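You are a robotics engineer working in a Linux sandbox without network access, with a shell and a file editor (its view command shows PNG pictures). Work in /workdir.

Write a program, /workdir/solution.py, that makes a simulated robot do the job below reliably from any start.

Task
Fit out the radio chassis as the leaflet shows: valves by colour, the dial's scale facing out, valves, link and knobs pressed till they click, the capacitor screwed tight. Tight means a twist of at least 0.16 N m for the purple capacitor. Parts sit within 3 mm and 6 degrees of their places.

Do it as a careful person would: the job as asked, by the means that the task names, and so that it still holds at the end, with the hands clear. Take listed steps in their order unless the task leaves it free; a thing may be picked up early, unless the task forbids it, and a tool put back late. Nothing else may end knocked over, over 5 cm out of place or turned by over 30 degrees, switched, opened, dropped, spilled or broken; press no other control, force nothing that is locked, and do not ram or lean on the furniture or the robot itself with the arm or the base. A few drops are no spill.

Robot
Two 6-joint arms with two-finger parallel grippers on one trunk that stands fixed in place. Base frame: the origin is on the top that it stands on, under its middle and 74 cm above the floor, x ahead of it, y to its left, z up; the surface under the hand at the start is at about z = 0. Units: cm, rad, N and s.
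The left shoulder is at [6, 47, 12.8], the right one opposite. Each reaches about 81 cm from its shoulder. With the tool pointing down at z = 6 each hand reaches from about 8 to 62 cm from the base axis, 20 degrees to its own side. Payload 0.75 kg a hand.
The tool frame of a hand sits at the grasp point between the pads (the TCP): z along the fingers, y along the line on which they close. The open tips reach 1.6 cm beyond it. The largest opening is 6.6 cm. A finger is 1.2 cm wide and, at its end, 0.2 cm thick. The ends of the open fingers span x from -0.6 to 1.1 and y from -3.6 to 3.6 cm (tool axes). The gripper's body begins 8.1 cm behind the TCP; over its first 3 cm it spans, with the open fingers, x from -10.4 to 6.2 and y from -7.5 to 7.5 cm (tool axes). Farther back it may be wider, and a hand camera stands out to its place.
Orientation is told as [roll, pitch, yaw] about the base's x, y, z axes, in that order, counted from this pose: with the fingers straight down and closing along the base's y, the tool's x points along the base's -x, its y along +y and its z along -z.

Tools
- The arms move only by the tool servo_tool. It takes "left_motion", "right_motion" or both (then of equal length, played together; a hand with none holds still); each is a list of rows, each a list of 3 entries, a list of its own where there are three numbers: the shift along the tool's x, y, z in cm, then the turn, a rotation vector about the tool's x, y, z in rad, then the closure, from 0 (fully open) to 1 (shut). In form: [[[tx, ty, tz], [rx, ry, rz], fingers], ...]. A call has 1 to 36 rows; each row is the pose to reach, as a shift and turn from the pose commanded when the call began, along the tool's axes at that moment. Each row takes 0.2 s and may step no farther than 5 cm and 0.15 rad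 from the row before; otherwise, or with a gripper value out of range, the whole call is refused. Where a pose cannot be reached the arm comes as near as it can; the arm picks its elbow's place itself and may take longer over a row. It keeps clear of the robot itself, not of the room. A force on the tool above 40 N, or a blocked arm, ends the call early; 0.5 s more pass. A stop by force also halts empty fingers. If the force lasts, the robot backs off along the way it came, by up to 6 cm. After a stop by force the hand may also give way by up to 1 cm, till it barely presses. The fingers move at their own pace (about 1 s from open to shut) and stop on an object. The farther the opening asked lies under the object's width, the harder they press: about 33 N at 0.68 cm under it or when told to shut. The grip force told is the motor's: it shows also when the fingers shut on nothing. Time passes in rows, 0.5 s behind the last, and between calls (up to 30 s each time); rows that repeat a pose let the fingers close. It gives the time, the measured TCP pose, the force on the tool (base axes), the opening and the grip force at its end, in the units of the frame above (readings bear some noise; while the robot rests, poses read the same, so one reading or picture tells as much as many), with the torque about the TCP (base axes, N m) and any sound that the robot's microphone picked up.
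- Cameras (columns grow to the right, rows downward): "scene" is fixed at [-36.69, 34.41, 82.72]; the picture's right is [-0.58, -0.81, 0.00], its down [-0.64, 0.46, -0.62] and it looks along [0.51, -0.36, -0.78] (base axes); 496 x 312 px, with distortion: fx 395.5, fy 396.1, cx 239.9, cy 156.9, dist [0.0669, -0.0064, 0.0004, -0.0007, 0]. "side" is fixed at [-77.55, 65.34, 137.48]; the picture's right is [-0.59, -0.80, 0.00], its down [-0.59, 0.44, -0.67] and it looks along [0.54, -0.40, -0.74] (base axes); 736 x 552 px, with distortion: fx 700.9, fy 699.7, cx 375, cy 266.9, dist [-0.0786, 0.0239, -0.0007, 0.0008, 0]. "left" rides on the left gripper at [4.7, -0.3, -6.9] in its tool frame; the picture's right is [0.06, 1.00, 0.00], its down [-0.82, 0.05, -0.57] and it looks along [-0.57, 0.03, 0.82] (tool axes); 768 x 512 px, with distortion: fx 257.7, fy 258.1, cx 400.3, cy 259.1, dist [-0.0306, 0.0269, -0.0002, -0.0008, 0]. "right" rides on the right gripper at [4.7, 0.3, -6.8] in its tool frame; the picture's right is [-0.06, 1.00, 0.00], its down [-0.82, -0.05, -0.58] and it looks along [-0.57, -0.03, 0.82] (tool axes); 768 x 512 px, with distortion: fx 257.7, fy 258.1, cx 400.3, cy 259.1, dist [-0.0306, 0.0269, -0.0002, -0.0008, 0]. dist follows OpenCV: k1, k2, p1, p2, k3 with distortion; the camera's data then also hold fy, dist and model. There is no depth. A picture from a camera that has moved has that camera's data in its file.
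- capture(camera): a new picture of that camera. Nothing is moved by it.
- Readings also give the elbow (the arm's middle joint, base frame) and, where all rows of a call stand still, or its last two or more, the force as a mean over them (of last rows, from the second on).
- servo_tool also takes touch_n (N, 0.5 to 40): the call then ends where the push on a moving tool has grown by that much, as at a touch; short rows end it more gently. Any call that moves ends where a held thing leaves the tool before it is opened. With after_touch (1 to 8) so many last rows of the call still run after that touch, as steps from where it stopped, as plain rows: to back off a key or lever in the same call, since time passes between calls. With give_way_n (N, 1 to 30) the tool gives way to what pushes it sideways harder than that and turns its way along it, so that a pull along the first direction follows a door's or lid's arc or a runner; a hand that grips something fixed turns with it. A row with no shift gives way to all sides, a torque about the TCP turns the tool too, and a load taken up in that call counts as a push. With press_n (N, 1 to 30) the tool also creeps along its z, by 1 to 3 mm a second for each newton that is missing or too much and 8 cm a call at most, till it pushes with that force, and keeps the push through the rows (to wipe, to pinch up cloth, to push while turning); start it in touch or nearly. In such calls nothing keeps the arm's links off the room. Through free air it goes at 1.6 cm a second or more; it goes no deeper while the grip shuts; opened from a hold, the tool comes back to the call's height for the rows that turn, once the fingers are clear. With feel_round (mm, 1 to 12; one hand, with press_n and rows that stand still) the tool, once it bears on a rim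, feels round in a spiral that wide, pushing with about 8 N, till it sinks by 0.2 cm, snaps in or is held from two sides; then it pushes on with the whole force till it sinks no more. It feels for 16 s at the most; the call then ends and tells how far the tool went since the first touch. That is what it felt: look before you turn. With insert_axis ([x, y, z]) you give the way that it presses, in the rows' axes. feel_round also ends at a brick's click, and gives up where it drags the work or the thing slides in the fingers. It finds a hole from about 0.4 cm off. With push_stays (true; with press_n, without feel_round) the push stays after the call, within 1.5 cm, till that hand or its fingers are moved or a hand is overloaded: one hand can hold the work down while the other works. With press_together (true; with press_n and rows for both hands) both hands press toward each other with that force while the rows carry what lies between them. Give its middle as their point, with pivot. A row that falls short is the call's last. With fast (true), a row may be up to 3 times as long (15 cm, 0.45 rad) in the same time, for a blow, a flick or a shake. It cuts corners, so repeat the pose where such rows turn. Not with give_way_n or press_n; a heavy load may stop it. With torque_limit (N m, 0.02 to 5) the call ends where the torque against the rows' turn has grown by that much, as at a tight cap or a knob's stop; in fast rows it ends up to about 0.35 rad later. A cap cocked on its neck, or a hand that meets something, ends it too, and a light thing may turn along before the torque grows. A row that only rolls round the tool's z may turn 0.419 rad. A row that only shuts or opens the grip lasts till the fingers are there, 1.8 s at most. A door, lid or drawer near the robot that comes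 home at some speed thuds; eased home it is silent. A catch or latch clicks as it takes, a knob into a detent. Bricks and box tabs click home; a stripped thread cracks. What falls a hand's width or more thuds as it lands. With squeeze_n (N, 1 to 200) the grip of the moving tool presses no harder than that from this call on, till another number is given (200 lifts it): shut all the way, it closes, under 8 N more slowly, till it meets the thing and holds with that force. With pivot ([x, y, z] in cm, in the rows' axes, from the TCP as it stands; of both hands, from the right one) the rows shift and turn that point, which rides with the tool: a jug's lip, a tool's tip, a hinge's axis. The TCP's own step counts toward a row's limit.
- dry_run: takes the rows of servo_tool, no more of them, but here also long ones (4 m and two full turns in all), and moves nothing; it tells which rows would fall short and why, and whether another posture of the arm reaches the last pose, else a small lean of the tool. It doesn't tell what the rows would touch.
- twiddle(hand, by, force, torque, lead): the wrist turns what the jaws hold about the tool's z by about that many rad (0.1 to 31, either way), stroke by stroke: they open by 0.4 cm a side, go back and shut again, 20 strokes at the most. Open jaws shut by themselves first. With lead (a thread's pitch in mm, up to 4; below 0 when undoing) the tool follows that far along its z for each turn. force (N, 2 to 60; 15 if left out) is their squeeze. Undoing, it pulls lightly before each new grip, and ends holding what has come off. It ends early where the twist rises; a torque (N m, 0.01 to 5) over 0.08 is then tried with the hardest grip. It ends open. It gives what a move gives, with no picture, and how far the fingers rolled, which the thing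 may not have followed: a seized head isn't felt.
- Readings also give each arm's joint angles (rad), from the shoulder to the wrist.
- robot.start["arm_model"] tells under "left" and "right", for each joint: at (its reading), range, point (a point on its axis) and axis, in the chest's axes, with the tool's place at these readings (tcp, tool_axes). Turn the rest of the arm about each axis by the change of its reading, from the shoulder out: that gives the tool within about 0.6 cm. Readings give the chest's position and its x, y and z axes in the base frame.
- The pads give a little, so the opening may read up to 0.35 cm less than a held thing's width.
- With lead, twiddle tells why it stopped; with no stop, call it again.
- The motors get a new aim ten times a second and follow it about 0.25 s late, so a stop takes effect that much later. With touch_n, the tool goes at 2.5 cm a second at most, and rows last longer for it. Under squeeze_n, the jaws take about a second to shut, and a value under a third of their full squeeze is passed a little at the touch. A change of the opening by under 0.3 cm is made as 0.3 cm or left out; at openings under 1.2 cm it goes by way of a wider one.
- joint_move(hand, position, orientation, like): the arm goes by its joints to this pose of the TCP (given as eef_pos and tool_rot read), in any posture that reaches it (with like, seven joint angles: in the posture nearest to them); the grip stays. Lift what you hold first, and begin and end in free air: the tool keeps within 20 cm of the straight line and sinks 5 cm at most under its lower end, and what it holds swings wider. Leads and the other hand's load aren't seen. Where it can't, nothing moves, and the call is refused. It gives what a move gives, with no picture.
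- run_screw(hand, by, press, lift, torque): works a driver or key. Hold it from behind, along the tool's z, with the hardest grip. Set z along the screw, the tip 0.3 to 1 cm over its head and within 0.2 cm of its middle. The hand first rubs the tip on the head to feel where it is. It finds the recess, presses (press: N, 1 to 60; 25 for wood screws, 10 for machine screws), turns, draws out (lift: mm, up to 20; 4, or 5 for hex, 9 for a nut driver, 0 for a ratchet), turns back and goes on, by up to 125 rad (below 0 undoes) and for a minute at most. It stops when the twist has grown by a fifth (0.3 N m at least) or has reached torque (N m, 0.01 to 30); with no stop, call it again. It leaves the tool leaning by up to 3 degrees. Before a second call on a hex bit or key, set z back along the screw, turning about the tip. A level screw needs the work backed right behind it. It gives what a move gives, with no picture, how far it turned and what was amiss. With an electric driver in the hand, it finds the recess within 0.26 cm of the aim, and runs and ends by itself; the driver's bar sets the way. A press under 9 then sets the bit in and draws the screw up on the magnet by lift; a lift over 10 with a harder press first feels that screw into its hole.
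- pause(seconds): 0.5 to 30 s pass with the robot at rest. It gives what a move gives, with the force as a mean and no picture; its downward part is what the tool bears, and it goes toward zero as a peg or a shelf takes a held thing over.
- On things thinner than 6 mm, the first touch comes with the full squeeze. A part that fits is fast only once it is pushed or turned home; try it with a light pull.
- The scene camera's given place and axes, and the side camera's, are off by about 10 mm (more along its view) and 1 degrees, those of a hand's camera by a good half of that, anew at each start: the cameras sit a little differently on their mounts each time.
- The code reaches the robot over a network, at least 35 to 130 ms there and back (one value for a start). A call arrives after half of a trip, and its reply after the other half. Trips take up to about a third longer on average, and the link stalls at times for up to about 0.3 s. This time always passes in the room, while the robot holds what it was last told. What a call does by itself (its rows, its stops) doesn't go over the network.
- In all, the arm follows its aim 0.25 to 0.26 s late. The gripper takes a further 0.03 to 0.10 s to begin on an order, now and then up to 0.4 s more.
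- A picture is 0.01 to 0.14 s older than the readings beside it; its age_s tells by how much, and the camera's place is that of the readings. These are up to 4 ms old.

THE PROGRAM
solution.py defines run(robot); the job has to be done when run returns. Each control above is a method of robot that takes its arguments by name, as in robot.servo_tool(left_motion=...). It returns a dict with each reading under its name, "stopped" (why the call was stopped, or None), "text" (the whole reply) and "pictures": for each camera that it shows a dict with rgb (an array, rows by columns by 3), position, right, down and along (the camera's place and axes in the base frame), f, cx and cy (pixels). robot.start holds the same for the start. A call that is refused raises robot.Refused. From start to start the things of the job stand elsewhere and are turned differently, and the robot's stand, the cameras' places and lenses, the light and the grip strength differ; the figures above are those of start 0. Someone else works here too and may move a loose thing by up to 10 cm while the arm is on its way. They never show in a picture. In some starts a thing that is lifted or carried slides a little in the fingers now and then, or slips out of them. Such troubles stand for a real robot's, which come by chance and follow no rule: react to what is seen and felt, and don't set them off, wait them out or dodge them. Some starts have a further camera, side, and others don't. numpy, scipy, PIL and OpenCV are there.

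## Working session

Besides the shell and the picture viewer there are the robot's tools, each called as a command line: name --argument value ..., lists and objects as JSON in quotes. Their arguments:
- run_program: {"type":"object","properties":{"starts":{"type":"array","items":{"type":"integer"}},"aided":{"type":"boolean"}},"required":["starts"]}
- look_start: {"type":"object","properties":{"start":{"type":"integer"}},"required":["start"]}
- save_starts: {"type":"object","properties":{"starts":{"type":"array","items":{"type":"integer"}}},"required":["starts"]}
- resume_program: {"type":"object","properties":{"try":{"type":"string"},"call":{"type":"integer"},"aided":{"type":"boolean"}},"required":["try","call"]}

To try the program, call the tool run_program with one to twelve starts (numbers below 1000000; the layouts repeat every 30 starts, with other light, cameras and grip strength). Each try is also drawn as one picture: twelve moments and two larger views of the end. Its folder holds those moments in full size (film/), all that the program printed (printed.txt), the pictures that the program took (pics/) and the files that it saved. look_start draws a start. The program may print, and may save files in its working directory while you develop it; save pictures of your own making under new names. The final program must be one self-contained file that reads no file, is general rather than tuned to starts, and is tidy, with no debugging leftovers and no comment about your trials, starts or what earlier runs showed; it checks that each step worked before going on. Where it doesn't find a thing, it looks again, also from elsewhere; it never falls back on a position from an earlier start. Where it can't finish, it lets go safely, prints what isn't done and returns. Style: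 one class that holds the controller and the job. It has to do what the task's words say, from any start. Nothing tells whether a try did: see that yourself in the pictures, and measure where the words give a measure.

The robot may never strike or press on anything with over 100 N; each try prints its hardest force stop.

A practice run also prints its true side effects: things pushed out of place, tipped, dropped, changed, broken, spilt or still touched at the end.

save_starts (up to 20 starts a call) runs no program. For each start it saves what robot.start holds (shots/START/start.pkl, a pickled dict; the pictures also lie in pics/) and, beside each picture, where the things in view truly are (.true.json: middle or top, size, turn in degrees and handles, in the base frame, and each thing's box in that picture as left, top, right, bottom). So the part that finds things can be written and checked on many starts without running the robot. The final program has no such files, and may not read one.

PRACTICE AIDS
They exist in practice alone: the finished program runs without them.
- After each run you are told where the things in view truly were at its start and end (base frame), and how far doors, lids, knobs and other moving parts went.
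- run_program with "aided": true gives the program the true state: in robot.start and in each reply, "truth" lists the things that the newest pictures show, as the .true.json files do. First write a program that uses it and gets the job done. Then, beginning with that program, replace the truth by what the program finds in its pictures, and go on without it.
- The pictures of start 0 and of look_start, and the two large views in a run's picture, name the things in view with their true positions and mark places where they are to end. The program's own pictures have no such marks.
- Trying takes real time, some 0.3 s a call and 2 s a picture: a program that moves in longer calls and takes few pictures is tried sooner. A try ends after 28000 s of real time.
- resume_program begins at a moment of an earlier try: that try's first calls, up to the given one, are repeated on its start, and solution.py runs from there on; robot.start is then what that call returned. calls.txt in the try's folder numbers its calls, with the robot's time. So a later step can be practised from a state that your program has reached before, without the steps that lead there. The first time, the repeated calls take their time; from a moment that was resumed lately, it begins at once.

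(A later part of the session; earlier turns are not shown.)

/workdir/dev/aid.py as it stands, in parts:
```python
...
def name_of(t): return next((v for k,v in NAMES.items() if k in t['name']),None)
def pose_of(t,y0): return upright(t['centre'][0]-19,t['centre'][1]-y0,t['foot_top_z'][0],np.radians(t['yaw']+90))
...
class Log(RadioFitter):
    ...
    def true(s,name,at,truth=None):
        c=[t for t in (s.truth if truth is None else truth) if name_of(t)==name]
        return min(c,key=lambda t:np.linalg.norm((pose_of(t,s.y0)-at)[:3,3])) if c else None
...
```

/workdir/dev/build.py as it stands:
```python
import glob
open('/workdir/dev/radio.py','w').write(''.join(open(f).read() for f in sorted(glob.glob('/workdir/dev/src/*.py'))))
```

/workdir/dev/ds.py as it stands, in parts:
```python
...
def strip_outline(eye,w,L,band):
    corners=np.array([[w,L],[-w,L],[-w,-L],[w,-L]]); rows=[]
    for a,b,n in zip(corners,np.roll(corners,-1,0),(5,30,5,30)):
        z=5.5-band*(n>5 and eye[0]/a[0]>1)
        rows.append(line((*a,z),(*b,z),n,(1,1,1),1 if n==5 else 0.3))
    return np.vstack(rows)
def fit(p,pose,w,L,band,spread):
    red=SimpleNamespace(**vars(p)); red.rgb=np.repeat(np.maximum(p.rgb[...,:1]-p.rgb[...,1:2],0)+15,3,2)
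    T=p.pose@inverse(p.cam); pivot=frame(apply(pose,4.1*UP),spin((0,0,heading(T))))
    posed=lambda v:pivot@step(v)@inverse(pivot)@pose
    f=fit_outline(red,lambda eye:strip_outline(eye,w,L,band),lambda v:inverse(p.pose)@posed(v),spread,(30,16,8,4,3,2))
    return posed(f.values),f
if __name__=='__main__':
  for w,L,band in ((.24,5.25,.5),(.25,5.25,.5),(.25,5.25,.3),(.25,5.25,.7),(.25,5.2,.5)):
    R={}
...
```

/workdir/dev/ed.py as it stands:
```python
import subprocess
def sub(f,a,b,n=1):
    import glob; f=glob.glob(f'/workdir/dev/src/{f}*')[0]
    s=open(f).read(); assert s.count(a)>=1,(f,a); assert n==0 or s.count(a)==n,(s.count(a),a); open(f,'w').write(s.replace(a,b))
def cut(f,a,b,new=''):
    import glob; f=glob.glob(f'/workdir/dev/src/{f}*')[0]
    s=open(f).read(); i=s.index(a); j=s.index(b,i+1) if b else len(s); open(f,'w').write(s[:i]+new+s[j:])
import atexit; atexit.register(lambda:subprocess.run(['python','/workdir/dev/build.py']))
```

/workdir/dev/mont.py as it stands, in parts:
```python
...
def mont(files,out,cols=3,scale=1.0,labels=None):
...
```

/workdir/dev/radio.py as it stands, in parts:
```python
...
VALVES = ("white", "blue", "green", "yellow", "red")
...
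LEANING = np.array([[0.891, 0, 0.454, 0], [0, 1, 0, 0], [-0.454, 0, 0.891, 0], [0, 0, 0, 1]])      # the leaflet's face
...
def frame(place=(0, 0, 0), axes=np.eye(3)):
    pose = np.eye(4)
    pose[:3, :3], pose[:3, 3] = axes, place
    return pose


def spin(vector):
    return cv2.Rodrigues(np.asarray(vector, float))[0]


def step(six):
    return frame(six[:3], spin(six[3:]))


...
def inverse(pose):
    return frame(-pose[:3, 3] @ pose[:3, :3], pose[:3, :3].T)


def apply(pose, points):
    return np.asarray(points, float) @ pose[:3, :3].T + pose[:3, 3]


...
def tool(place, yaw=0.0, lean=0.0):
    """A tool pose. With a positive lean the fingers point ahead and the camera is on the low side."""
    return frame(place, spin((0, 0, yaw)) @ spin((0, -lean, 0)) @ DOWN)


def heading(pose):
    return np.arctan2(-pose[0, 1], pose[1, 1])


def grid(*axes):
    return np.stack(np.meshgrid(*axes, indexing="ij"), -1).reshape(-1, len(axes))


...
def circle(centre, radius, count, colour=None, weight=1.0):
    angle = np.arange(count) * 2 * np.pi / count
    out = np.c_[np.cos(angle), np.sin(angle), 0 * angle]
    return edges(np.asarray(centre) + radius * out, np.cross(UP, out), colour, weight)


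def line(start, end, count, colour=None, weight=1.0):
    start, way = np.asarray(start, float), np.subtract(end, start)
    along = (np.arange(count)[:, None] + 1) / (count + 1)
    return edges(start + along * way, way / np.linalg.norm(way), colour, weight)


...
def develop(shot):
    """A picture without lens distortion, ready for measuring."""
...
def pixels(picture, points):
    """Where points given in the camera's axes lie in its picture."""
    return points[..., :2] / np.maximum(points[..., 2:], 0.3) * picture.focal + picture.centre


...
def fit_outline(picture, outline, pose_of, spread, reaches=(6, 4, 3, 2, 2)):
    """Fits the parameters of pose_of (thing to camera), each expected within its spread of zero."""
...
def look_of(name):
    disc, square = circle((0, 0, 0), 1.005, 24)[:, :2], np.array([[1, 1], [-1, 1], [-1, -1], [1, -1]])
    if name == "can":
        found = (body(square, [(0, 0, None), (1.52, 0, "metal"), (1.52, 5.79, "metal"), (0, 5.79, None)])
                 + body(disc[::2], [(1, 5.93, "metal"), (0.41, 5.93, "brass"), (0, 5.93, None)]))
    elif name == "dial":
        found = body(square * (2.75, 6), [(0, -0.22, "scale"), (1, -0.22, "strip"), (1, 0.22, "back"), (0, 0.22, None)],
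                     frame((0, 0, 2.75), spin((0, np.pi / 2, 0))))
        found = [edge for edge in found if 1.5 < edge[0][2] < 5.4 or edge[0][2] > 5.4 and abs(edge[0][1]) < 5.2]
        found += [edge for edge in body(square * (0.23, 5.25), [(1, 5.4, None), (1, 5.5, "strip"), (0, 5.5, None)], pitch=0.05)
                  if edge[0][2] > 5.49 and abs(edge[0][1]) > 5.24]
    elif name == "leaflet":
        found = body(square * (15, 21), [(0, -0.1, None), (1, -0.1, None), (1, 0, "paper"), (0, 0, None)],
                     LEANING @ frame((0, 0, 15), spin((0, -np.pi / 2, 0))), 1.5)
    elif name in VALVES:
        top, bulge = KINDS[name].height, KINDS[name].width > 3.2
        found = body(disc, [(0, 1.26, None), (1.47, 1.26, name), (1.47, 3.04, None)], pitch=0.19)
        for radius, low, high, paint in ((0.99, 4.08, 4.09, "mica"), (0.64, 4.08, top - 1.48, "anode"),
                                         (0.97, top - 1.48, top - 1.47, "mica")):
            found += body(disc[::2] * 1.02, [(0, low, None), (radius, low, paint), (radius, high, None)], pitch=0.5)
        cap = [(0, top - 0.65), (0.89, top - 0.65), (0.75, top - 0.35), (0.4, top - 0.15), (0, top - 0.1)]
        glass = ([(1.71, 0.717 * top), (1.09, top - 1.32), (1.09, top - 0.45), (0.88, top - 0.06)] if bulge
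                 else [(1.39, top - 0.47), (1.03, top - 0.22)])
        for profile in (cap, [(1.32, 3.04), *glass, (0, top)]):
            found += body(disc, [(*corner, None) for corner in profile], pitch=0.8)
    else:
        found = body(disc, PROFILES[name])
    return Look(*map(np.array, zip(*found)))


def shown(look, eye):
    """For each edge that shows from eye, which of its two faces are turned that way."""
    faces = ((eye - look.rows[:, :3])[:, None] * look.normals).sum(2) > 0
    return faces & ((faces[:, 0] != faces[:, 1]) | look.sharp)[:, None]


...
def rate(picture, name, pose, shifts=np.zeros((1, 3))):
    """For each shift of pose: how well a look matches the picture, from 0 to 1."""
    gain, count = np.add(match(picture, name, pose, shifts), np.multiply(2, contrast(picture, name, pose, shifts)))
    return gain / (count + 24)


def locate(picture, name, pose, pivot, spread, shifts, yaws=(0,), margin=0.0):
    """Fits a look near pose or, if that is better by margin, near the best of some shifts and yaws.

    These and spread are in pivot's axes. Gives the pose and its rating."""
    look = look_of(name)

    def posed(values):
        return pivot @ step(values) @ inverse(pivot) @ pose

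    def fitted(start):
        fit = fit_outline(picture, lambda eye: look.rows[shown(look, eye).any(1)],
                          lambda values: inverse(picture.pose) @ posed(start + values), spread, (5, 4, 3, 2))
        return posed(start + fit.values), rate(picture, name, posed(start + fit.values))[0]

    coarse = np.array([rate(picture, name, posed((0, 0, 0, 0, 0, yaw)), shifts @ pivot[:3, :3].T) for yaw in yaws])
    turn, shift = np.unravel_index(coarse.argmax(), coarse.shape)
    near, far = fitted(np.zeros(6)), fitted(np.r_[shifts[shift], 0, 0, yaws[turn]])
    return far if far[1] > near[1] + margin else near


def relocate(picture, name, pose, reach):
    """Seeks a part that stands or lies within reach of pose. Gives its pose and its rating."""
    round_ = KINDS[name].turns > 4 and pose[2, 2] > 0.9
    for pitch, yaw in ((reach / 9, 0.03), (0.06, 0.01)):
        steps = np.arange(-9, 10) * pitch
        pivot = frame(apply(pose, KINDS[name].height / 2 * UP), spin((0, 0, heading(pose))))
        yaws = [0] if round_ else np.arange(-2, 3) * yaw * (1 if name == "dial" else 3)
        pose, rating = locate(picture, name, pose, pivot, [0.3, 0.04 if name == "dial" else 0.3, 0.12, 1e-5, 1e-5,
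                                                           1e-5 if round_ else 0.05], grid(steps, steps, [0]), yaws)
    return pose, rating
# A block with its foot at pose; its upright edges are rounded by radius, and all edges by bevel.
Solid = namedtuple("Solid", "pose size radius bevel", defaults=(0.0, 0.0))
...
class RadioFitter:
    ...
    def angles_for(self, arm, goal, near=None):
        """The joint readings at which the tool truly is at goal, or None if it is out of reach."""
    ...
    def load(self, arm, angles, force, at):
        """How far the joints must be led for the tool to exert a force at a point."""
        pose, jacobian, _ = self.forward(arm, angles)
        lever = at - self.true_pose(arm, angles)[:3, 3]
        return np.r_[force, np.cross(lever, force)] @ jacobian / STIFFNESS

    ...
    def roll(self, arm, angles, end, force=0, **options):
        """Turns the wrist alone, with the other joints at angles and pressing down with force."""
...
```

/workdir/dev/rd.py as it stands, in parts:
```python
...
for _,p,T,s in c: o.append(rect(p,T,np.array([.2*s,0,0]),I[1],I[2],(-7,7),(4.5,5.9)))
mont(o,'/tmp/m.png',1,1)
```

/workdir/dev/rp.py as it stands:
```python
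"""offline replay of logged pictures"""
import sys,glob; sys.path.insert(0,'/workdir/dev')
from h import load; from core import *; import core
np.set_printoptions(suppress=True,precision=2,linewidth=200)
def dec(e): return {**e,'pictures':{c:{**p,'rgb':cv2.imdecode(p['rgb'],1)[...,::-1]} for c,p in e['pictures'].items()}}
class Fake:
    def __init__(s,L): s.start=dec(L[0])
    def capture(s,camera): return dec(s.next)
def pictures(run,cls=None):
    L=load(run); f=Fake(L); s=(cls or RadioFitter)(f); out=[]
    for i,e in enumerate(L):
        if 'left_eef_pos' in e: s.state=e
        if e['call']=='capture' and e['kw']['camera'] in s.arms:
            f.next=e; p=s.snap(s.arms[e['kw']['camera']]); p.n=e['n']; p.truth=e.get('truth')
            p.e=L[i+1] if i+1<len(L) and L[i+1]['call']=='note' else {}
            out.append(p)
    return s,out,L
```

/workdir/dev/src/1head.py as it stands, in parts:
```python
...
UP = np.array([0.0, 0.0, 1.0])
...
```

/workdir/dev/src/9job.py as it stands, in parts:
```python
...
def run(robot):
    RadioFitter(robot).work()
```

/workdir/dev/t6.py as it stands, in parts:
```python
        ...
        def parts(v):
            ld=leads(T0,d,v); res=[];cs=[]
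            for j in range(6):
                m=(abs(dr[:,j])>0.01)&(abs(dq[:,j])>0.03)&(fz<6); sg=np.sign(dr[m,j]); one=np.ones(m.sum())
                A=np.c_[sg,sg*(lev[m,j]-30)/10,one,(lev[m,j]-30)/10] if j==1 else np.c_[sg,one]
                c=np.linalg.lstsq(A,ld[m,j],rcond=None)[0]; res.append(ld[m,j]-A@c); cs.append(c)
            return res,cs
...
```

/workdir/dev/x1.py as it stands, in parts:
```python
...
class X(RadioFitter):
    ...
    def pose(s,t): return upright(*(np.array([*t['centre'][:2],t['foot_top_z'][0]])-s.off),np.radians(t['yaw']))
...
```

```bash
cd /workdir/dev; sed -i 's/red.rgb=np.repeat/red.clear=p.whole; red.rgb=np.repeat/; s/((.24,5.25,.5),(.25,5.25,.5),(.25,5.25,.3),(.25,5.25,.7),(.25,5.2,.5))/((.24,5.25,.5),(.25,5.25,.5))/' ds.py; python ds.py v | awk '!/start45/ || NR%4==0' | awk '{ if ($3=="over"||$3=="slot") {c[$1]++; if (c[$1]>7) next}; print}' | sed 's/016_start//' | head -130
```

```text
0.24 5.25 0.5
   close 18 med [ 0.   -0.06 -0.06  0.    1.  ] mad [0.12 0.08 0.13 0.   0.  ] max [2.03 0.16 0.85 7.16]
   low 13 med [-0.03 -0.1  -0.15  0.    0.71] mad [0.14 0.05 0.11 0.   0.06] max [1.37 0.31 0.8  7.16]
   held 13 med [-0.03 -0.05 -0.1   0.4   0.66] mad [0.14 0.06 0.06 0.38 0.11] max [1.36 0.27 0.22 3.01]
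   over 92 med [ 0.07 -0.15 -0.21  0.11  0.5 ] mad [0.38 0.08 0.3  1.47 0.21] max [ 1.99  0.3   1.9  11.69]
   slot 47 med [ 0.09 -0.17 -0.13  0.46  0.5 ] mad [0.43 0.1  0.29 0.95 0.21] max [ 1.94  0.33  1.69 12.41]
   home 9 med [-0.12 -0.08  0.05  0.51  1.  ] mad [0.06 0.08 0.03 0.23 0.  ] max [ 1.48  0.13  1.34 12.63]
30 426 close [ 0.01 -0.05 -0.01] -0.0 0.0 1.0
30 430 low [-0.03 -0.1  -0.15] -0.0 0.0 0.63
30 435 held [-0.08 -0.03 -0.01] 1.2 -0.0 0.7
30 437 over [-0.2  -0.03  0.22] 0.9 0.0 0.77
30 449 slot [-0.18 -0.08  0.1 ] 2.4 2.9 0.67
30 453 over [-0.14 -0.06  0.18] 2.2 2.4 0.63
30 458 over [ 0.03 -0.09 -0.09] 0.9 3.3 0.66
30 467 slot [-0.08 -0.09  0.06] 3.3 3.8 0.66
30 469 over [-0.04 -0.11 -0.01] 1.8 3.8 0.6
30 474 over [ 0.01 -0.04 -0.09] -0.2 2.9 0.6
30 492 home [-0.06 -0.01  0.02] -1.8 -0.0 0.71
31 461 close [-0.42 -0.03  0.28] 0.0 0.0 0.93
31 463 close [-0.01 -0.03 -0.11] 0.0 0.0 1.0
31 469 low [-0.1  -0.12 -0.19] 0.0 0.0 0.7
31 474 held [-0.07 -0.01 -0.06] 0.9 0.0 0.73
31 476 over [-0.06 -0.15 -0.07] -0.4 0.5 0.67
31 481 over [-0.04 -0.19 -0.13] 0.5 -0.0 0.71
31 492 slot [ 0.03 -0.26 -0.28] -0.9 0.5 0.64
31 497 over [ 0.02 -0.24 -0.2 ] -0.0 0.5 0.71
31 502 over [ 0.11 -0.16 -0.26] -1.8 0.5 0.6
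31 513 slot [ 0.1  -0.19 -0.44] -1.1 1.4 0.61
31 515 over [ 0.07 -0.05 -0.19] -1.4 1.0 0.56
31 622 close [-0.02 -0.02 -0.07] 0.0 0.0 1.0
31 626 low [-0.14 -0.08 -0.16] 0.0 0.0 0.69
31 632 held [-0.17 -0.06  0.01] 1.5 0.0 0.74
31 674 home [-0.16 -0.01  0.13] 0.4 -0.0 1.0
35 493 close [ 0.02 -0.03 -0.14] 0.0 0.0 1.0
35 497 low [-0.07 -0.09 -0.19] 0.0 0.0 0.69
35 501 held [ 0.06 -0.05 -0.13] 1.5 0.0 0.62
35 503 over [-0.04 -0.14  0.05] 1.2 0.5 0.68
35 515 slot [-0.03 -0.12  0.1 ] 1.3 0.5 0.71
35 521 home [-0.13 -0.1   0.11] 1.1 -0.0 1.0
36 455 close [-0.   -0.02  0.02] -0.0 0.0 1.0
36 459 low [-0.02 -0.07 -0.04] -0.0 0.0 0.74
36 464 held [-0.07  0.03  0.05] 0.6 0.0 0.64
36 466 over [-0.24 -0.11  0.21] 0.5 0.0 0.73
36 480 slot [-0.2  -0.05  0.2 ] 1.9 0.5 0.74
36 486 home [-0.15  0.    0.15] -0.2 -0.0 1.0
39 426 close [-0.07 -0.04 -0.03] 0.0 0.0 0.99
39 429 low [-0.13 -0.06 -0.09] 0.0 0.0 0.83
39 433 held [ 0.07 -0.02 -0.06] 1.3 0.5 0.69
39 435 over [ 0.09 -0.02  0.07] 1.4 0.5 0.72
39 447 slot [ 0.12 -0.03  0.05] 2.0 0.5 0.69
39 453 home [-0.05 -0.08  0.14] 1.5 -0.0 0.98
42 432 close [-0.1  -0.   -0.06] 0.0 0.0 1.0
42 436 low [-0.22 -0.09 -0.12] 0.0 0.0 0.55
42 443 held [-0.11 -0.1  -0.07] 0.2 0.0 0.46
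42 445 over [ 0.02 -0.16 -0.03] 1.6 0.0 0.59
42 450 over [ 0.06 -0.26 -0.08] 1.4 0.0 0.62
42 464 slot [ 0.01 -0.22 -0.1 ] 1.7 -0.0 0.6
42 470 home [-0.16 -0.11  0.09] 1.8 -0.0 1.0
44 447 close [-0.57 -0.14  0.5 ] -0.0 0.0 1.0
44 449 close [-0.   -0.14 -0.  ] -0.0 0.0 1.0
44 452 low [-0.13 -0.2  -0.07] -0.0 0.0 0.66
44 456 held [-0.11 -0.24 -0.14] -1.3 0.5 0.41
44 458 over [-0.17 -0.1   0.24] -0.2 1.0 0.44
44 463 over [-0.26 -0.09  0.29] 1.1 0.0 0.5
44 474 slot [-0.28 -0.09  0.25] 3.2 2.4 0.56
44 476 over [-0.27 -0.12  0.34] 2.8 1.4 0.56
44 480 over [-0.12 -0.16  0.09] 0.4 1.9 0.46
44 488 slot [-0.11 -0.2   0.07] 0.7 1.9 0.41
44 494 home [-0.14 -0.12  0.06] -1.7 -0.0 0.79
45 527 held [-0.2   0.01 -0.09] 0.3 0.5 0.66
45 548 slot [-0.14 -0.07 -0.38] 4.8 1.0 0.46
45 570 over [ 0.09 -0.12 -0.35] 2.7 0.5 0.44
45 591 over [-0.22 -0.19 -0.54] -0.0 6.2 0.39
45 612 slot [ 0.14 -0.16 -0.04] -0.2 1.9 0.34
45 633 over [ 0.32 -0.31  1.91] -3.3 6.2 0.17
45 670 low [-0.13 -0.18 -0.11] 0.0 0.0 0.74
45 693 over [ 0.75  0.02 -0.12] 1.5 0.0 0.39
45 715 slot [ 1.1  -0.23 -0.38] 5.9 6.2 0.26
45 802 held [ 1.33 -0.1  -0.12] 9.8 7.2 0.39
45 946 close [ 0.08 -0.13 -0.54] 0.0 7.2 0.74
47 437 close [-0.07  0.06  0.02] 0.0 0.0 1.0
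47 439 low [-0.11 -0.   -0.06] -0.0 0.0 0.76
47 443 held [-0.16  0.11  0.01] 1.7 0.5 0.79
47 445 over [-0.17 -0.01  0.12] 1.1 0.5 0.8
47 459 slot [-0.18 -0.05  0.11] 3.0 2.4 0.79
47 463 over [-0.19  0.03  0.14] 2.3 1.9 0.74
47 466 over [-0.07 -0.01  0.06] 2.2 2.4 0.77
47 473 slot [-0.17 -0.07  0.01] 2.6 2.9 0.74
47 478 over [-0.11  0.03  0.02] 2.0 2.4 0.76
47 481 over [-0.22  0.06  0.14] 4.3 3.3 0.74
47 495 home [-0.15 -0.    0.1 ] 0.0 -0.0 1.0
0.25 5.25 0.5
   close 18 med [-0.   -0.07 -0.04  0.    1.  ] mad [0.12 0.07 0.13 0.   0.  ] max [2.03 0.15 0.99 7.16]
   low 13 med [-0.11 -0.1  -0.11  0.    0.69] mad [0.06 0.04 0.08 0.   0.09] max [1.38 0.32 0.8  7.16]
   held 13 med [-0.07 -0.05 -0.07  0.94  0.64] mad [0.14 0.07 0.1  0.51 0.15] max [1.33 0.24 0.32 2.66]
   over 92 med [ 0.08 -0.16 -0.24  0.6   0.47] mad [0.47 0.09 0.29 1.43 0.24] max [ 2.04  0.31  1.91 11.88]
   slot 47 med [ 0.12 -0.18 -0.12  0.71  0.46] mad [0.48 0.09 0.32 1.47 0.26] max [ 1.93  0.34  1.65 13.01]
   home 9 med [-0.14 -0.08  0.11  1.09  1.  ] mad [0.03 0.06 0.04 1.06 0.  ] max [ 1.45  0.12  1.36 11.28]
```

```bash
cd /workdir/dev; cat > ds2.py <<'E'
from ds import *
out=[]
for p in P:
    if (int(p.run[9:]),p.n) in ((30,437),(30,458),(30,474),(31,502),(44,463),(44,480),(45,548),(45,591),(45,693),(45,802)):
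        q,f=fit(p,p.guess,.24,5.25,.5,[.3,.1,.3,1e-5,.1,.02])
        g=np.clip(np.maximum(p.rgb[...,:1]-p.rgb[...,1:2],0)*2.5,0,255); o=np.repeat(g,3,2).astype(np.uint8); k=2.4
        o=cv2.resize(o,None,fx=k,fy=k,interpolation=cv2.INTER_CUBIC)
        rows=strip_outline(inverse(inverse(p.pose)@q)[:3,3],.24,5.25,.5); U=pixels(p,apply(inverse(p.pose)@q,rows[:,:3]))
        for u in U: cv2.circle(o,tuple(((u+.5)*k-.5).round().astype(int)),1,(0,255,0),-1)
        c=int(U[:,0].mean()*k); o=np.ascontiguousarray(o[:int(380*k),c-90:c+90][::-1,::-1]); cv2.putText(o,f'{p.run[9:]} {p.n}',(3,13),0,0.45,(0,255,255),1); out.append(o)
mont(out,'/tmp/m.png',10)
E
python ds2.py
```

```text
(no output)
```

View /tmp/m.png

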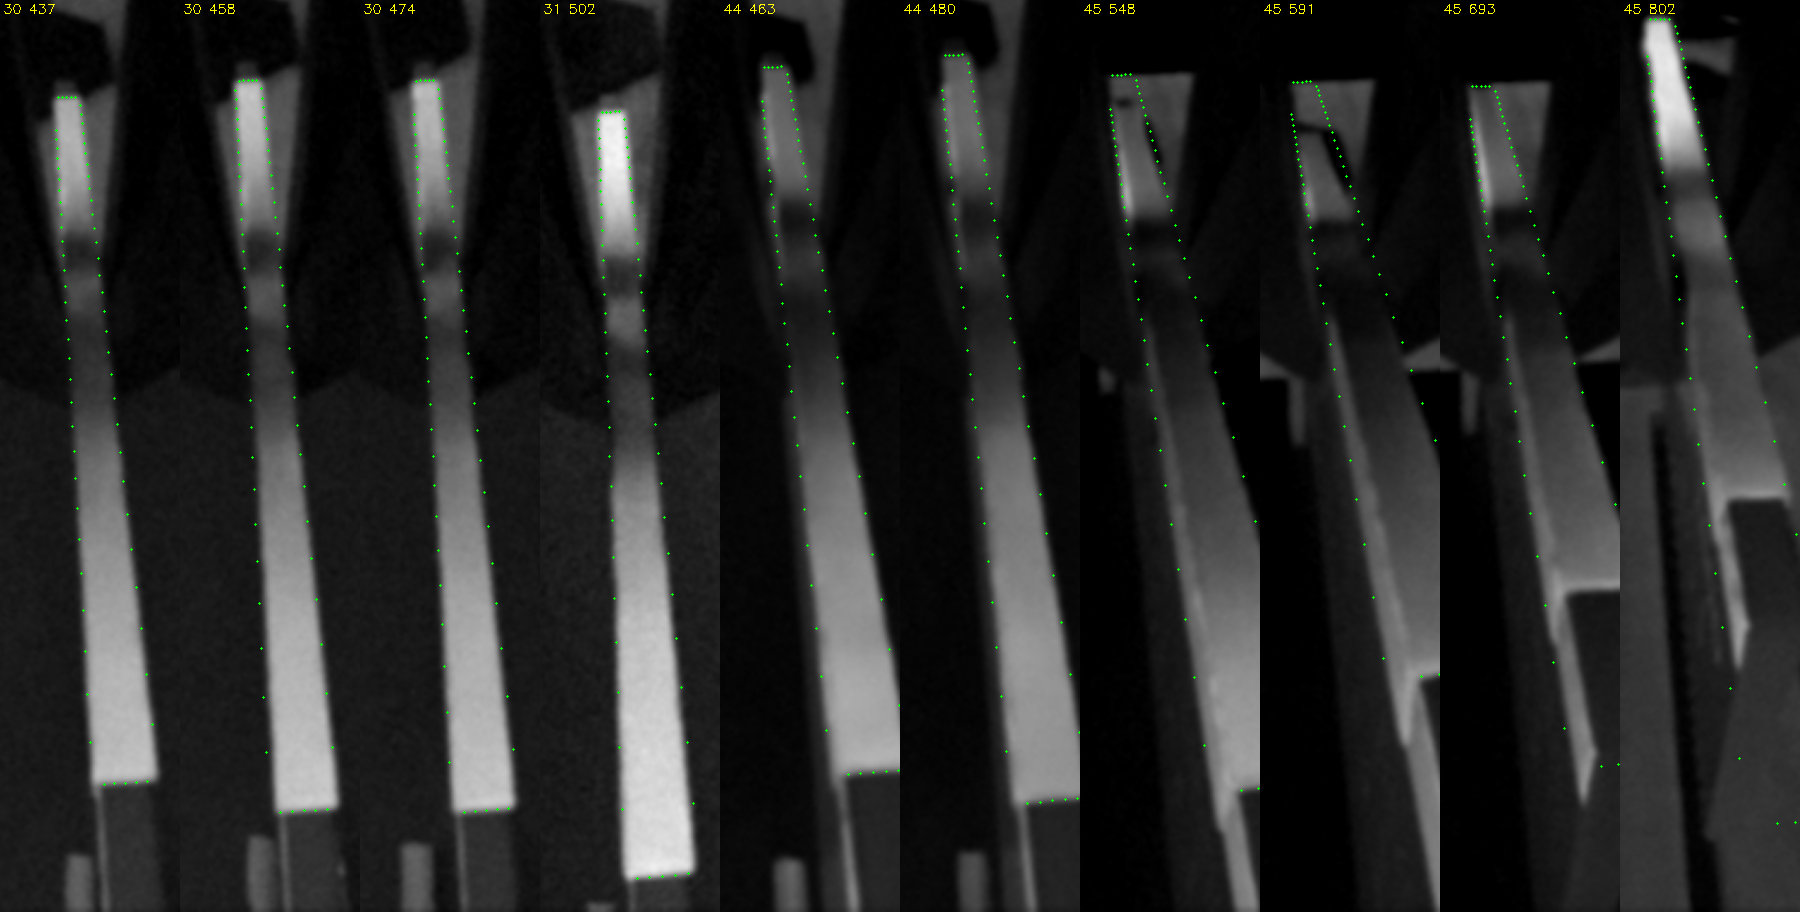

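```bash
cd /workdir/dev; cat > ds3.py <<'E'
from ds import *
Q=[];c={}
for p in P:
    t=[t for t in p.truth if name_of(t)=='dial']
    if t and p.tag in('over','held') and t[0]['tilt']<=1 and c.setdefault(p.run,0)<3: c[p.run]+=1; Q.append((p,t[0]))
for w in (.235,.25):
  for band in (.4,.6,.8,1.0):
    R=[]
    for p,t in Q:
        c=np.array(t['centre'])-(19,p.y0,0); c[2]=np.mean(t['foot_top_z'])
        q,f=fit(p,p.guess,w,5.25,band,[.3,.1,.3,.01,.1,.02]); q,f=fit(p,q,w,5.25,band,[.3,.1,.3,.01,.1,.02])
        d=(c-apply(q,2.75*UP))@spin((0,0,heading(p.pose@inverse(p.cam)))); R.append([*d,np.degrees(np.arcsin(q[2,1])),f.share])
    R=np.array(R); print(w,band,'med',np.median(R,0),'sd',R.std(0),'mean share',R[:,4].mean()); print('     pitch',R[:,3].round(1))
print([p.run[9:] for p,t in Q])
E
python ds3.py
```

```text
0.235 0.4 med [-0.02 -0.1  -0.12 -0.15  0.69] sd [0.09 0.08 0.16 0.77 0.12] mean share 0.6531343656343657
     pitch [ 0.5  0.4 -0.2 -0.5 -0.6  0.6 -0.1 -1.  -0.7 -0.5 -0.3  0.3  0.4  0.4 -2.  -1.2 -0.2 -0.9  1.6  0.9  0.  -0.6]
0.235 0.6 med [-0.03 -0.09 -0.12  0.17  0.69] sd [0.1  0.08 0.15 0.8  0.12] mean share 0.6446428571428572
     pitch [ 0.1  0.4 -0.2 -0.5 -0.6  0.6 -0.1 -0.5  0.3  0.2  0.4  0.3  0.4  0.4 -1.6 -0.6  0.2 -0.1  2.4  1.8  0.3 -0.4]
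0.235 0.8 med [-0.02 -0.08 -0.1   0.42  0.68] sd [0.12 0.08 0.19 0.95 0.13] mean share 0.6368006993006994
     pitch [ 0.3  0.3 -0.2 -0.5 -0.6  0.6 -0.1  0.8  1.2  0.6  1.1  0.3  0.4  0.4 -2.8 -0.2  0.8  0.7  1.   2.5  0.4 -0.3]
0.235 1.0 med [-0.02 -0.07 -0.08  0.36  0.65] sd [0.13 0.09 0.19 0.66 0.14] mean share 0.6178696303696305
     pitch [ 0.2  0.5 -0.2 -0.5 -0.6  0.6 -0.1  0.1 -0.3  1.1  1.6  0.3  0.4  0.4 -1.   0.2  1.3  1.4  0.8  1.   0.4 -0.1]
0.25 0.4 med [-0.1  -0.09  0.01  1.44  0.68] sd [0.11 0.08 0.18 1.07 0.11] mean share 0.6513098013098014
     pitch [ 1.8  1.7  1.5  1.   1.4  2.3  1.7  0.8  0.9  1.2  1.7  0.5  2.1  1.8 -2.8  0.3  1.2 -0.   2.5  2.1  1.8  1.2]
0.25 0.6 med [-0.11 -0.08  0.02  1.58  0.66] sd [0.11 0.09 0.19 1.14 0.12] mean share 0.6434676434676435
     pitch [ 1.9  1.8  1.5  1.   1.4  2.3  1.7  1.3 -0.   1.8  2.5  0.5  2.1  1.8 -2.9  0.3  1.7  0.8  1.1  2.6  1.9  1.4]
0.25 0.8 med [-0.1  -0.06  0.04  1.5   0.64] sd [0.13 0.09 0.2  1.33 0.14] mean share 0.6194416694416695
     pitch [ 1.9  1.7  1.5  1.   1.4  2.3  1.7 -1.4 -0.3  2.4  2.6  0.5  2.1  1.8 -2.8 -0.9  2.1  1.5  1.   1.2  2.   1.4]
0.25 1.0 med [-0.1  -0.06  0.04  1.45  0.64] sd [0.12 0.09 0.21 1.29 0.15] mean share 0.597913197913198
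     pitch [ 1.8  1.8  1.5  1.   1.4  2.3  1.7  0.4 -0.1  2.8  2.9  0.5  2.1  1.8 -2.7 -1.2  1.5 -0.1  1.1  0.1  2.   1.4]
['30', '30', '31', '31', '31', '35', '35', '36', '36', '39', '39', '42', '42', '42', '44', '44', '44', '45', '45', '45', '47', '47']
```

```bash
cd /workdir/dev; cat t9.py t1.py | head -90; grep -h "PLAN\|TROUBLE\|LOOK" ../runs/016_start41/say.txt | cut -c1-160
```

```text
"""offline planner test on all layouts"""
from t1 import truth; from rp import load,Fake
import radio; from radio import *; import time,sys,os
np.set_printoptions(suppress=True,precision=2,linewidth=200)
NAMES={'coil can':'can','capacitor':'capacitor','link':'link','shield':'shield','dial plate':'dial','knob':'knob',**{c+' radio':c for c in VALVES}}
def name_of(t): return next((v for k,v in NAMES.items() if k in t['name']),None)
def pose_of(t,y0): return upright(t['centre'][0]-19,t['centre'][1]-y0,t['foot_top_z'][0],np.radians(t['yaw']+90))
def leaflet_solid(T): return Solid(T@frame((-9.65,0,0),spin((0,0.471,0)))@frame((0.5,0,0)),(1,42,30))
class P(RadioFitter):
    def passes(s,arm,path): return True
    def where(s,arm): return arm.now
    def joints(s,arm): return s.angles_for(arm,arm.now)
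    def park(s,arm): arm.now=s.base@tool((24,arm.side*44,24))
def why(s,name,seat):
    k=KINDS[name]; lift=max(k.height-k.hold+3,5)
    for part in [p for p in s.parts if p.name==name and not p.fitted]:
      S=s.solids(part); print(' ',name,part.pose[:3,3])
      for arm in s.arms.values():
        for c,g in s.grasps(name):
            r=[]
            for pose in(part.pose,seat):
                T=[pose@upright(0,0,0,2*np.pi*i/k.turns) for i in range(k.turns)]; T=[t for t in T if s.headroom(arm,t@g)>lift]; n=len(T)
                T=[t for t in T if (a:=s.angles_for(arm,t@g)) is not None and abs(a[5])<2.85]
                if not T: r.append(f'none({n})'); continue
                B=np.vstack([apply(g,hand_points(k.width+PLAY))+l*UP for l in np.arange(0,lift,2.5)]); d=distances(np.array([apply(t,B) for t in T]),S); i=d.min(1).argmax(); j=d[i].argmin()
                pts=apply(T[i],B); w=distances(pts[:,None],[S[j]]).argmin()
                r.append(f'{len(T)} clear {d[i].min():.2f} by {S[j][0][:2,3]} pt {hand_points(k.width+PLAY)[w%len(hand_points(1))]}')
            if not any('none(0' in x for x in r): print('   ',arm.hand,round(np.arcsin(-g[2,0]),2),r)
      print('   feasible',[(round(p.cost,1),s.feasible(p)) for p in s.plans(part,seat,k.hover)[:4]])
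if __name__=='__main__':
  L=load('/workdir/runs/013_start13')
  for n in map(int,sys.argv[1:]):
    f=Fake(L); s=P(f); y0=10 if n in(3,23,15,29) else 0; s.base=frame((-19,-y0,0)); T=truth(n)
    for a in s.arms.values(): s.park(a); a.picture=develop(f.start['pictures'][a.hand]); a.picture.whole=a.picture.clear; a.picture.arm=a
    for t in T:
        if name_of(t) and all(np.linalg.norm((p.pose-pose_of(t,y0))[:3,3])>1 for p in s.parts): s.parts.append(SimpleNamespace(name=name_of(t),pose=pose_of(t,y0),fitted=False))
        if 'dial plate' in t['name']: p=pose_of(t,y0); p[2,3]=0; s.fixtures.append(Solid(p,(4.4,14.4,2)))
        if 'leaflet' in t['name']: s.fixtures.append(leaflet_solid(pose_of(t,y0)))
    steps=[*(("can", place) for place in COILS), ("capacitor", STUD),*((name, SOCKETS[name]) for name in ("link", *VALVES)), ("shield", SOCKETS["green"]),("dial", SLOT), *(("knob", place) for place in SPINDLES)]
    out=[]; t0=time.time()
    for name,place in steps:
        while True:
            try: p=s.choose(name,upright(*place,KINDS[name].seat))
            except Trouble as e:
                out.append(name+' FAIL')
                if os.environ.get('WHY'): why(s,name,upright(*place,KINDS[name].seat))
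                break
            yaw=lambda T:round(np.degrees(np.arctan2(-(T@p.grasp)[0,1],(T@p.grasp)[1,1])))
            out.append(f"{name[:3]}{'' if p.final else '>'}{p.arm.hand[0].upper()} {np.arcsin(-p.grasp[2,0]):.2f} {yaw(p.pick)}/{yaw(p.seat)} c{p.cost:.1f}")
            p.part.pose=p.seat; p.part.fitted=p.final; p.arm.now=shifted(p.seat@p.grasp,(p.lift-.5)*UP)
            if p.final: break
    print(n,f'{time.time()-t0:.0f}s',' | '.join(out))
from rp import *
import json,pickle
def truth(n):
    d={}
    for f in glob.glob(f'/workdir/shots/{n%30}/pics/*.true.json'):
        for t in json.load(open(f))['things']: d[(t['name'],tuple(t['centre']))]=t
    return list(d.values())
def calibrated(run,loud=False):
    s,P,L=pictures(run)
    s.base=[p.e['base'] for p in P if 'base' in p.e][0]
    for arm in s.arms.values():
        ps=[p for p in P if p.arm is arm and p.e.get('tag')!='close']
        s.calibrate_camera(arm,ps[:2])
        s.aim(ps[0]); f=s.find_chassis(ps[0]); ps[0].pose=inverse(f)@ps[0].pose; s.sight_chassis(ps[0],10); s.calibrate(arm)
        for p in ps[1:]:
            s.aim(p)
            if s.sight_chassis(p,5): r=s.calibrate(arm)
        if loud: print(' ',arm.hand,arm.errors[:9]*57,arm.errors[9:],r,'base',-(s.base[:3,3]+arm.errors[9:]))
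    for p in P: s.aim(p)
    return s,P,L
if __name__=='__main__':
  for run in sorted(glob.glob('/workdir/runs/007_*')):
    n=int(run.split('start')[1]); print(n,[t['centre'] for t in truth(n) if 'chassis' in t['name']])
    calibrated(run,True)
PLAN can relay right lean -0.00 yaw 76/-0 cost 2.9 from [  8.84 -24.96   0.  ] call 45 t 122 cpu 2.2/38
PLAN can left lean -0.00 yaw -0/-90 cost 0.8 from [-3.3  3.1  4.2] call 77 t 164 cpu 0.3/39
PLAN can right lean 0.38 yaw -113/90 cost 2.7 from [  7.85 -37.1    0.  ] call 104 t 202 cpu 0.2/40
PLAN capacitor right lean -0.00 yaw 30/60 cost 0.5 from [ 18.87 -29.28   0.  ] call 150 t 256 cpu 0.1/41
PLAN link left lean 0.15 yaw 45/-75 cost 4.5 from [ 0.59 28.51  0.9 ] call 234 t 405 cpu 0.4/43
LOOK white 1 Trouble('no hand can bring the white to its place')
LOOK white 2 Trouble('no hand can bring the white to its place')
LOOK white 3 Trouble('no hand can bring the white to its place')
LOOK white 4 Trouble('no hand can bring the white to its place')
LOOK white 5 Trouble('no hand can bring the white to its place')
LOOK white 6 Trouble('no hand can bring the white to its place')
```

```bash
cd /workdir/dev; python - <<'E'
from ed import *
# dial: strip fit
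sub('3w','''def shown(look, eye):''','''def strip_outline(eye):
    """The rim of the red strip along the dial's top."""
    corners, rows = np.array([[1, 1], [-1, 1], [-1, -1], [1, -1]]) * (0.235, 5.25), []
    for start, end in zip(corners, np.roll(corners, -1, 0)):
        side = start[0] == end[0]
        z = 5.5 - 0.5 * (side and eye[0] / start[0] > 1)
        rows.append(line((*start, z), (*end, z), 30 if side else 5, (1, 1, 1), 0.3 if side else 1))
    return np.vstack(rows)


def redness(picture):
    red = np.maximum(picture.rgb[..., :1] - picture.rgb[..., 1:2], 0) + 15
    return SimpleNamespace(**{**vars(picture), "rgb": np.repeat(red, 3, 2), "clear": picture.whole})


def shown(look, eye):''')
cut('3w','def locate(','def relocate(','''def locate(picture, name, pose, pivot, spread, shifts, turns=((0, 0, 0),), margin=0.0):
    """Fits a look near pose or, if that is better by margin, near the best of some shifts and turns.

    These and spread are in pivot's axes. Gives the pose and its rating."""
    look = look_of(name)
    view, outline, reaches = picture, lambda eye: look.rows[shown(look, eye).any(1)], (5, 4, 3, 2)
    if name == "dial":
        wide = int(picture.focal[0] / np.linalg.norm(apply(pose, 5.5 * UP) - picture.pose[:3, 3]))
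        view, outline, reaches = redness(picture), strip_outline, (wide, wide // 2, 6, 4, 3, 2)

    def posed(values):
        return pivot @ step(values) @ inverse(pivot) @ pose

    def fitted(start):
        fit = fit_outline(view, outline, lambda values: inverse(picture.pose) @ posed(start + values), spread, reaches)
        return posed(start + fit.values), rate(picture, name, posed(start + fit.values))[0]

    coarse = np.array([rate(picture, name, posed((0, 0, 0, *turn)), shifts @ pivot[:3, :3].T) for turn in turns])
    turn, shift = np.unravel_index(coarse.argmax(), coarse.shape)
    near, far = fitted(np.zeros(6)), fitted(np.r_[shifts[shift], turns[turn]])
    return far if far[1] > near[1] + margin else near


''')
cut('3w','''        yaws = [0] if round_ else''','''    return pose, rating''','''        yaws = [0] if round_ else np.arange(-2, 3) * yaw * (1 if name == "dial" else 3)
        pose, rating = locate(picture, name, pose, pivot, [0.3, 0.3, 0.1, 1e-5, 1e-5, 1e-5 if round_ else 0.05],
                              grid(steps, steps, [0]), grid([0], [0], yaws))
''')
sub('3w','(0, -0.22, "scale"), (1, -0.22, "strip"), (1, 0.22, "back"), (0, 0.22, None)','(0, -0.23, "scale"), (1, -0.23, "strip"), (1, 0.23, "back"), (0, 0.23, None)')
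E
cat > pl.py <<'E'
"""offline planner on all layouts"""
import sys,glob,json,pickle,time; sys.path.insert(0,'/workdir/dev')
from radio import *; import radio; from aid import name_of,pose_of,yaw_of
np.set_printoptions(suppress=True,precision=2,linewidth=200)
def truth(n):
    d={}
    for f in glob.glob(f'/workdir/shots/{n%30}/pics/*.true.json'):
        for t in json.load(open(f))['things']: d[(t['name'],tuple(t['centre']))]=t
    return list(d.values())
class P(RadioFitter):
    def passes(s,arm,path): return True
    def where(s,arm): return arm.now
    def joints(s,arm): return s.angles_for(arm,arm.now)
    def park(s,arm): arm.now=s.base@tool((24,arm.side*44,24))
def make(n,y0=None,seed=None):
    s=P(SimpleNamespace(start=pickle.load(open(f'/workdir/shots/{n%30}/start.pkl','rb')))); T=truth(n)
    if y0 is None: y0=next((t['centre'][1] for t in T if 'chassis' in t['name']),None)
    if y0 is None: y0=Y0[n%30]
    s.y0=y0; s.base=frame((-19,-y0,0))
    for a in s.arms.values():
        if seed is not None: r=np.random.default_rng(seed+n); a.errors=r.normal(size=12)*np.array([0.02, 0.012, 0.012, 0.04, 0.03, 0.07, 0.004, 0.004, 0.004, 0.6, 0.6, 0.15])*.7
        s.park(a); a.picture=develop(s.robot.start['pictures'][a.hand]); a.picture.whole=a.picture.clear; a.picture.arm=a
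    for t in T:
        if name_of(t) and all(np.linalg.norm((p.pose-pose_of(t,y0))[:3,3])>1 for p in s.parts): s.parts.append(SimpleNamespace(name=name_of(t),pose=pose_of(t,y0),fitted=False))
        if 'dial plate' in t['name']: p=pose_of(t,y0); p[2,3]=0; s.fixtures['block']=Solid(p,(4.5,14.5,2))
        if 'leaflet' in t['name']: s.fixtures['leaflet']=Solid(pose_of(t,y0)@frame((-9.65,0,0))@LEANING@frame((0.5,0,0)),(1,42,30))
    return s
Y0={}
if __name__=='__main__':
    for n in range(30):
        T=truth(n); b=[t for t in T if 'valve block' in t['name']]
        print(n,[t['centre'][:2] for t in T if 'chassis' in t['name']],b and (b[0]['centre'][:2],b[0]['yaw']),[(name_of(t)[:2],*[round(x) for x in t['centre'][:2]]) for t in T if name_of(t) in (*VALVES,'link')])
E
python pl.py
```

```text
0 [[19.0, 0.0]] [] [('re', 22, 28), ('ye', 29, 33), ('gr', 23, 34), ('bl', 28, 21), ('wh', 29, 27), ('li', 22, 22)]
1 [[19.0, 0.0]] [] [('re', 19, 36), ('ye', 27, 40), ('gr', 21, 42), ('bl', 23, 28), ('wh', 25, 34), ('li', 17, 30)]
2 [[19.0, 0.0]] [] [('re', 21, 33), ('ye', 28, 38), ('gr', 22, 39), ('bl', 27, 26), ('wh', 28, 32), ('li', 20, 27)]
3 [[19.0, 10.0]] [] [('re', 25, 45), ('ye', 33, 48), ('gr', 27, 50), ('bl', 28, 37), ('wh', 31, 42), ('li', 23, 39)]
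4 [[19.0, 0.0]] [] [('re', 19, 28), ('ye', 24, 36), ('gr', 18, 34), ('bl', 27, 23), ('wh', 25, 29), ('li', 21, 22)]
5 [] ([27.2, 34.7], -124.0) [('re', 25, 36), ('ye', 33, 38), ('gr', 28, 42), ('bl', 26, 28), ('wh', 30, 33), ('li', 21, 31)]
6 [[19.0, 0.0]] [] [('re', 25, 32), ('ye', 27, 40), ('gr', 22, 37), ('bl', 33, 29), ('wh', 30, 35), ('li', 28, 26)]
7 [[19.0, 0.0]] [] [('re', 18, 31), ('ye', 24, 37), ('gr', 18, 37), ('bl', 25, 25), ('wh', 24, 31), ('li', 18, 25)]
8 [[19.0, 0.0]] [] [('re', 21, 29), ('ye', 26, 36), ('gr', 20, 35), ('bl', 28, 24), ('wh', 27, 30), ('li', 22, 23)]
9 [[19.0, 0.0]] [] [('re', 18, 30), ('ye', 24, 36), ('gr', 18, 36), ('bl', 24, 24), ('wh', 24, 30), ('li', 18, 24)]
10 [[19.0, 0.0]] [] [('re', 24, 32), ('ye', 30, 38), ('gr', 24, 38), ('bl', 31, 26), ('wh', 30, 32), ('li', 25, 26)]
11 [] ([22.5, 34.7], -89.0) [('re', 19, 35), ('ye', 26, 41), ('gr', 19, 41), ('bl', 26, 29), ('wh', 26, 35), ('li', 20, 28)]
12 [[19.0, 0.0]] [] [('re', 24, 35), ('ye', 32, 40), ('gr', 26, 41), ('bl', 29, 27), ('wh', 31, 34), ('li', 23, 29)]
13 [[19.0, 0.0]] [] [('re', 20, 29), ('ye', 27, 34), ('gr', 21, 35), ('bl', 26, 22), ('wh', 26, 28), ('li', 20, 22)]
14 [[19.0, 0.0]] [] [('re', 22, 29), ('ye', 28, 36), ('gr', 21, 35), ('bl', 30, 24), ('wh', 29, 30), ('li', 24, 23)]
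15 [] ([24.1, 34.1], -84.0) [('re', 21, 34), ('ye', 27, 41), ('gr', 20, 40), ('bl', 28, 28), ('wh', 27, 34), ('li', 22, 28)]
16 [[19.0, 0.0]] [] [('re', 22, 27), ('ye', 28, 34), ('gr', 22, 33), ('bl', 28, 21), ('wh', 28, 28), ('li', 22, 21)]
17 [[19.0, 0.0]] [] [('re', 24, 33), ('ye', 29, 40), ('gr', 23, 39), ('bl', 32, 28), ('wh', 30, 34), ('li', 26, 27)]
18 [] ([24.7, 29.1], -80.0) [('re', 22, 28), ('ye', 27, 36), ('gr', 21, 35), ('bl', 29, 24), ('wh', 28, 30), ('li', 23, 22)]
19 [[19.0, 0.0]] [] [('re', 24, 30), ('ye', 30, 36), ('gr', 23, 36), ('bl', 30, 24), ('wh', 30, 30), ('li', 24, 24)]
20 [] [] [('re', 20, 33), ('ye', 28, 37), ('gr', 22, 39), ('bl', 25, 25), ('wh', 26, 31), ('li', 19, 27)]
21 [] ([22.2, 35.0], -106.0) [('re', 19, 36), ('ye', 27, 40), ('gr', 21, 42), ('bl', 24, 28), ('wh', 25, 34), ('li', 18, 30)]
22 [[19.0, 0.0]] [] [('re', 24, 34), ('ye', 31, 39), ('gr', 25, 40), ('bl', 28, 27), ('wh', 30, 33), ('li', 22, 28)]
23 [] ([22.3, 40.7], -103.0) [('re', 19, 41), ('ye', 27, 46), ('gr', 21, 47), ('bl', 24, 34), ('wh', 25, 40), ('li', 18, 35)]
24 [[19.0, 0.0]] [] [('re', 19, 28), ('ye', 25, 34), ('gr', 19, 34), ('bl', 24, 22), ('wh', 25, 28), ('li', 18, 22)]
25 [] ([19.4, 31.2], -91.0) [('re', 16, 31), ('ye', 23, 37), ('gr', 16, 37), ('bl', 22, 25), ('wh', 22, 31), ('li', 16, 25)]
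26 [] ([25.9, 31.7], -84.0) [('re', 23, 31), ('ye', 28, 38), ('gr', 22, 38), ('bl', 30, 26), ('wh', 29, 32), ('li', 23, 25)]
27 [[19.0, 0.0]] [] [('re', 25, 33), ('ye', 29, 41), ('gr', 23, 38), ('bl', 33, 29), ('wh', 31, 35), ('li', 27, 27)]
28 [] [] [('re', 20, 30), ('ye', 27, 34), ('gr', 21, 36), ('bl', 24, 22), ('wh', 26, 28), ('li', 18, 24)]
29 [] ([21.6, 34.4], -96.0) [('re', 18, 35), ('ye', 25, 40), ('gr', 19, 41), ('bl', 24, 28), ('wh', 25, 34), ('li', 18, 28)]
```

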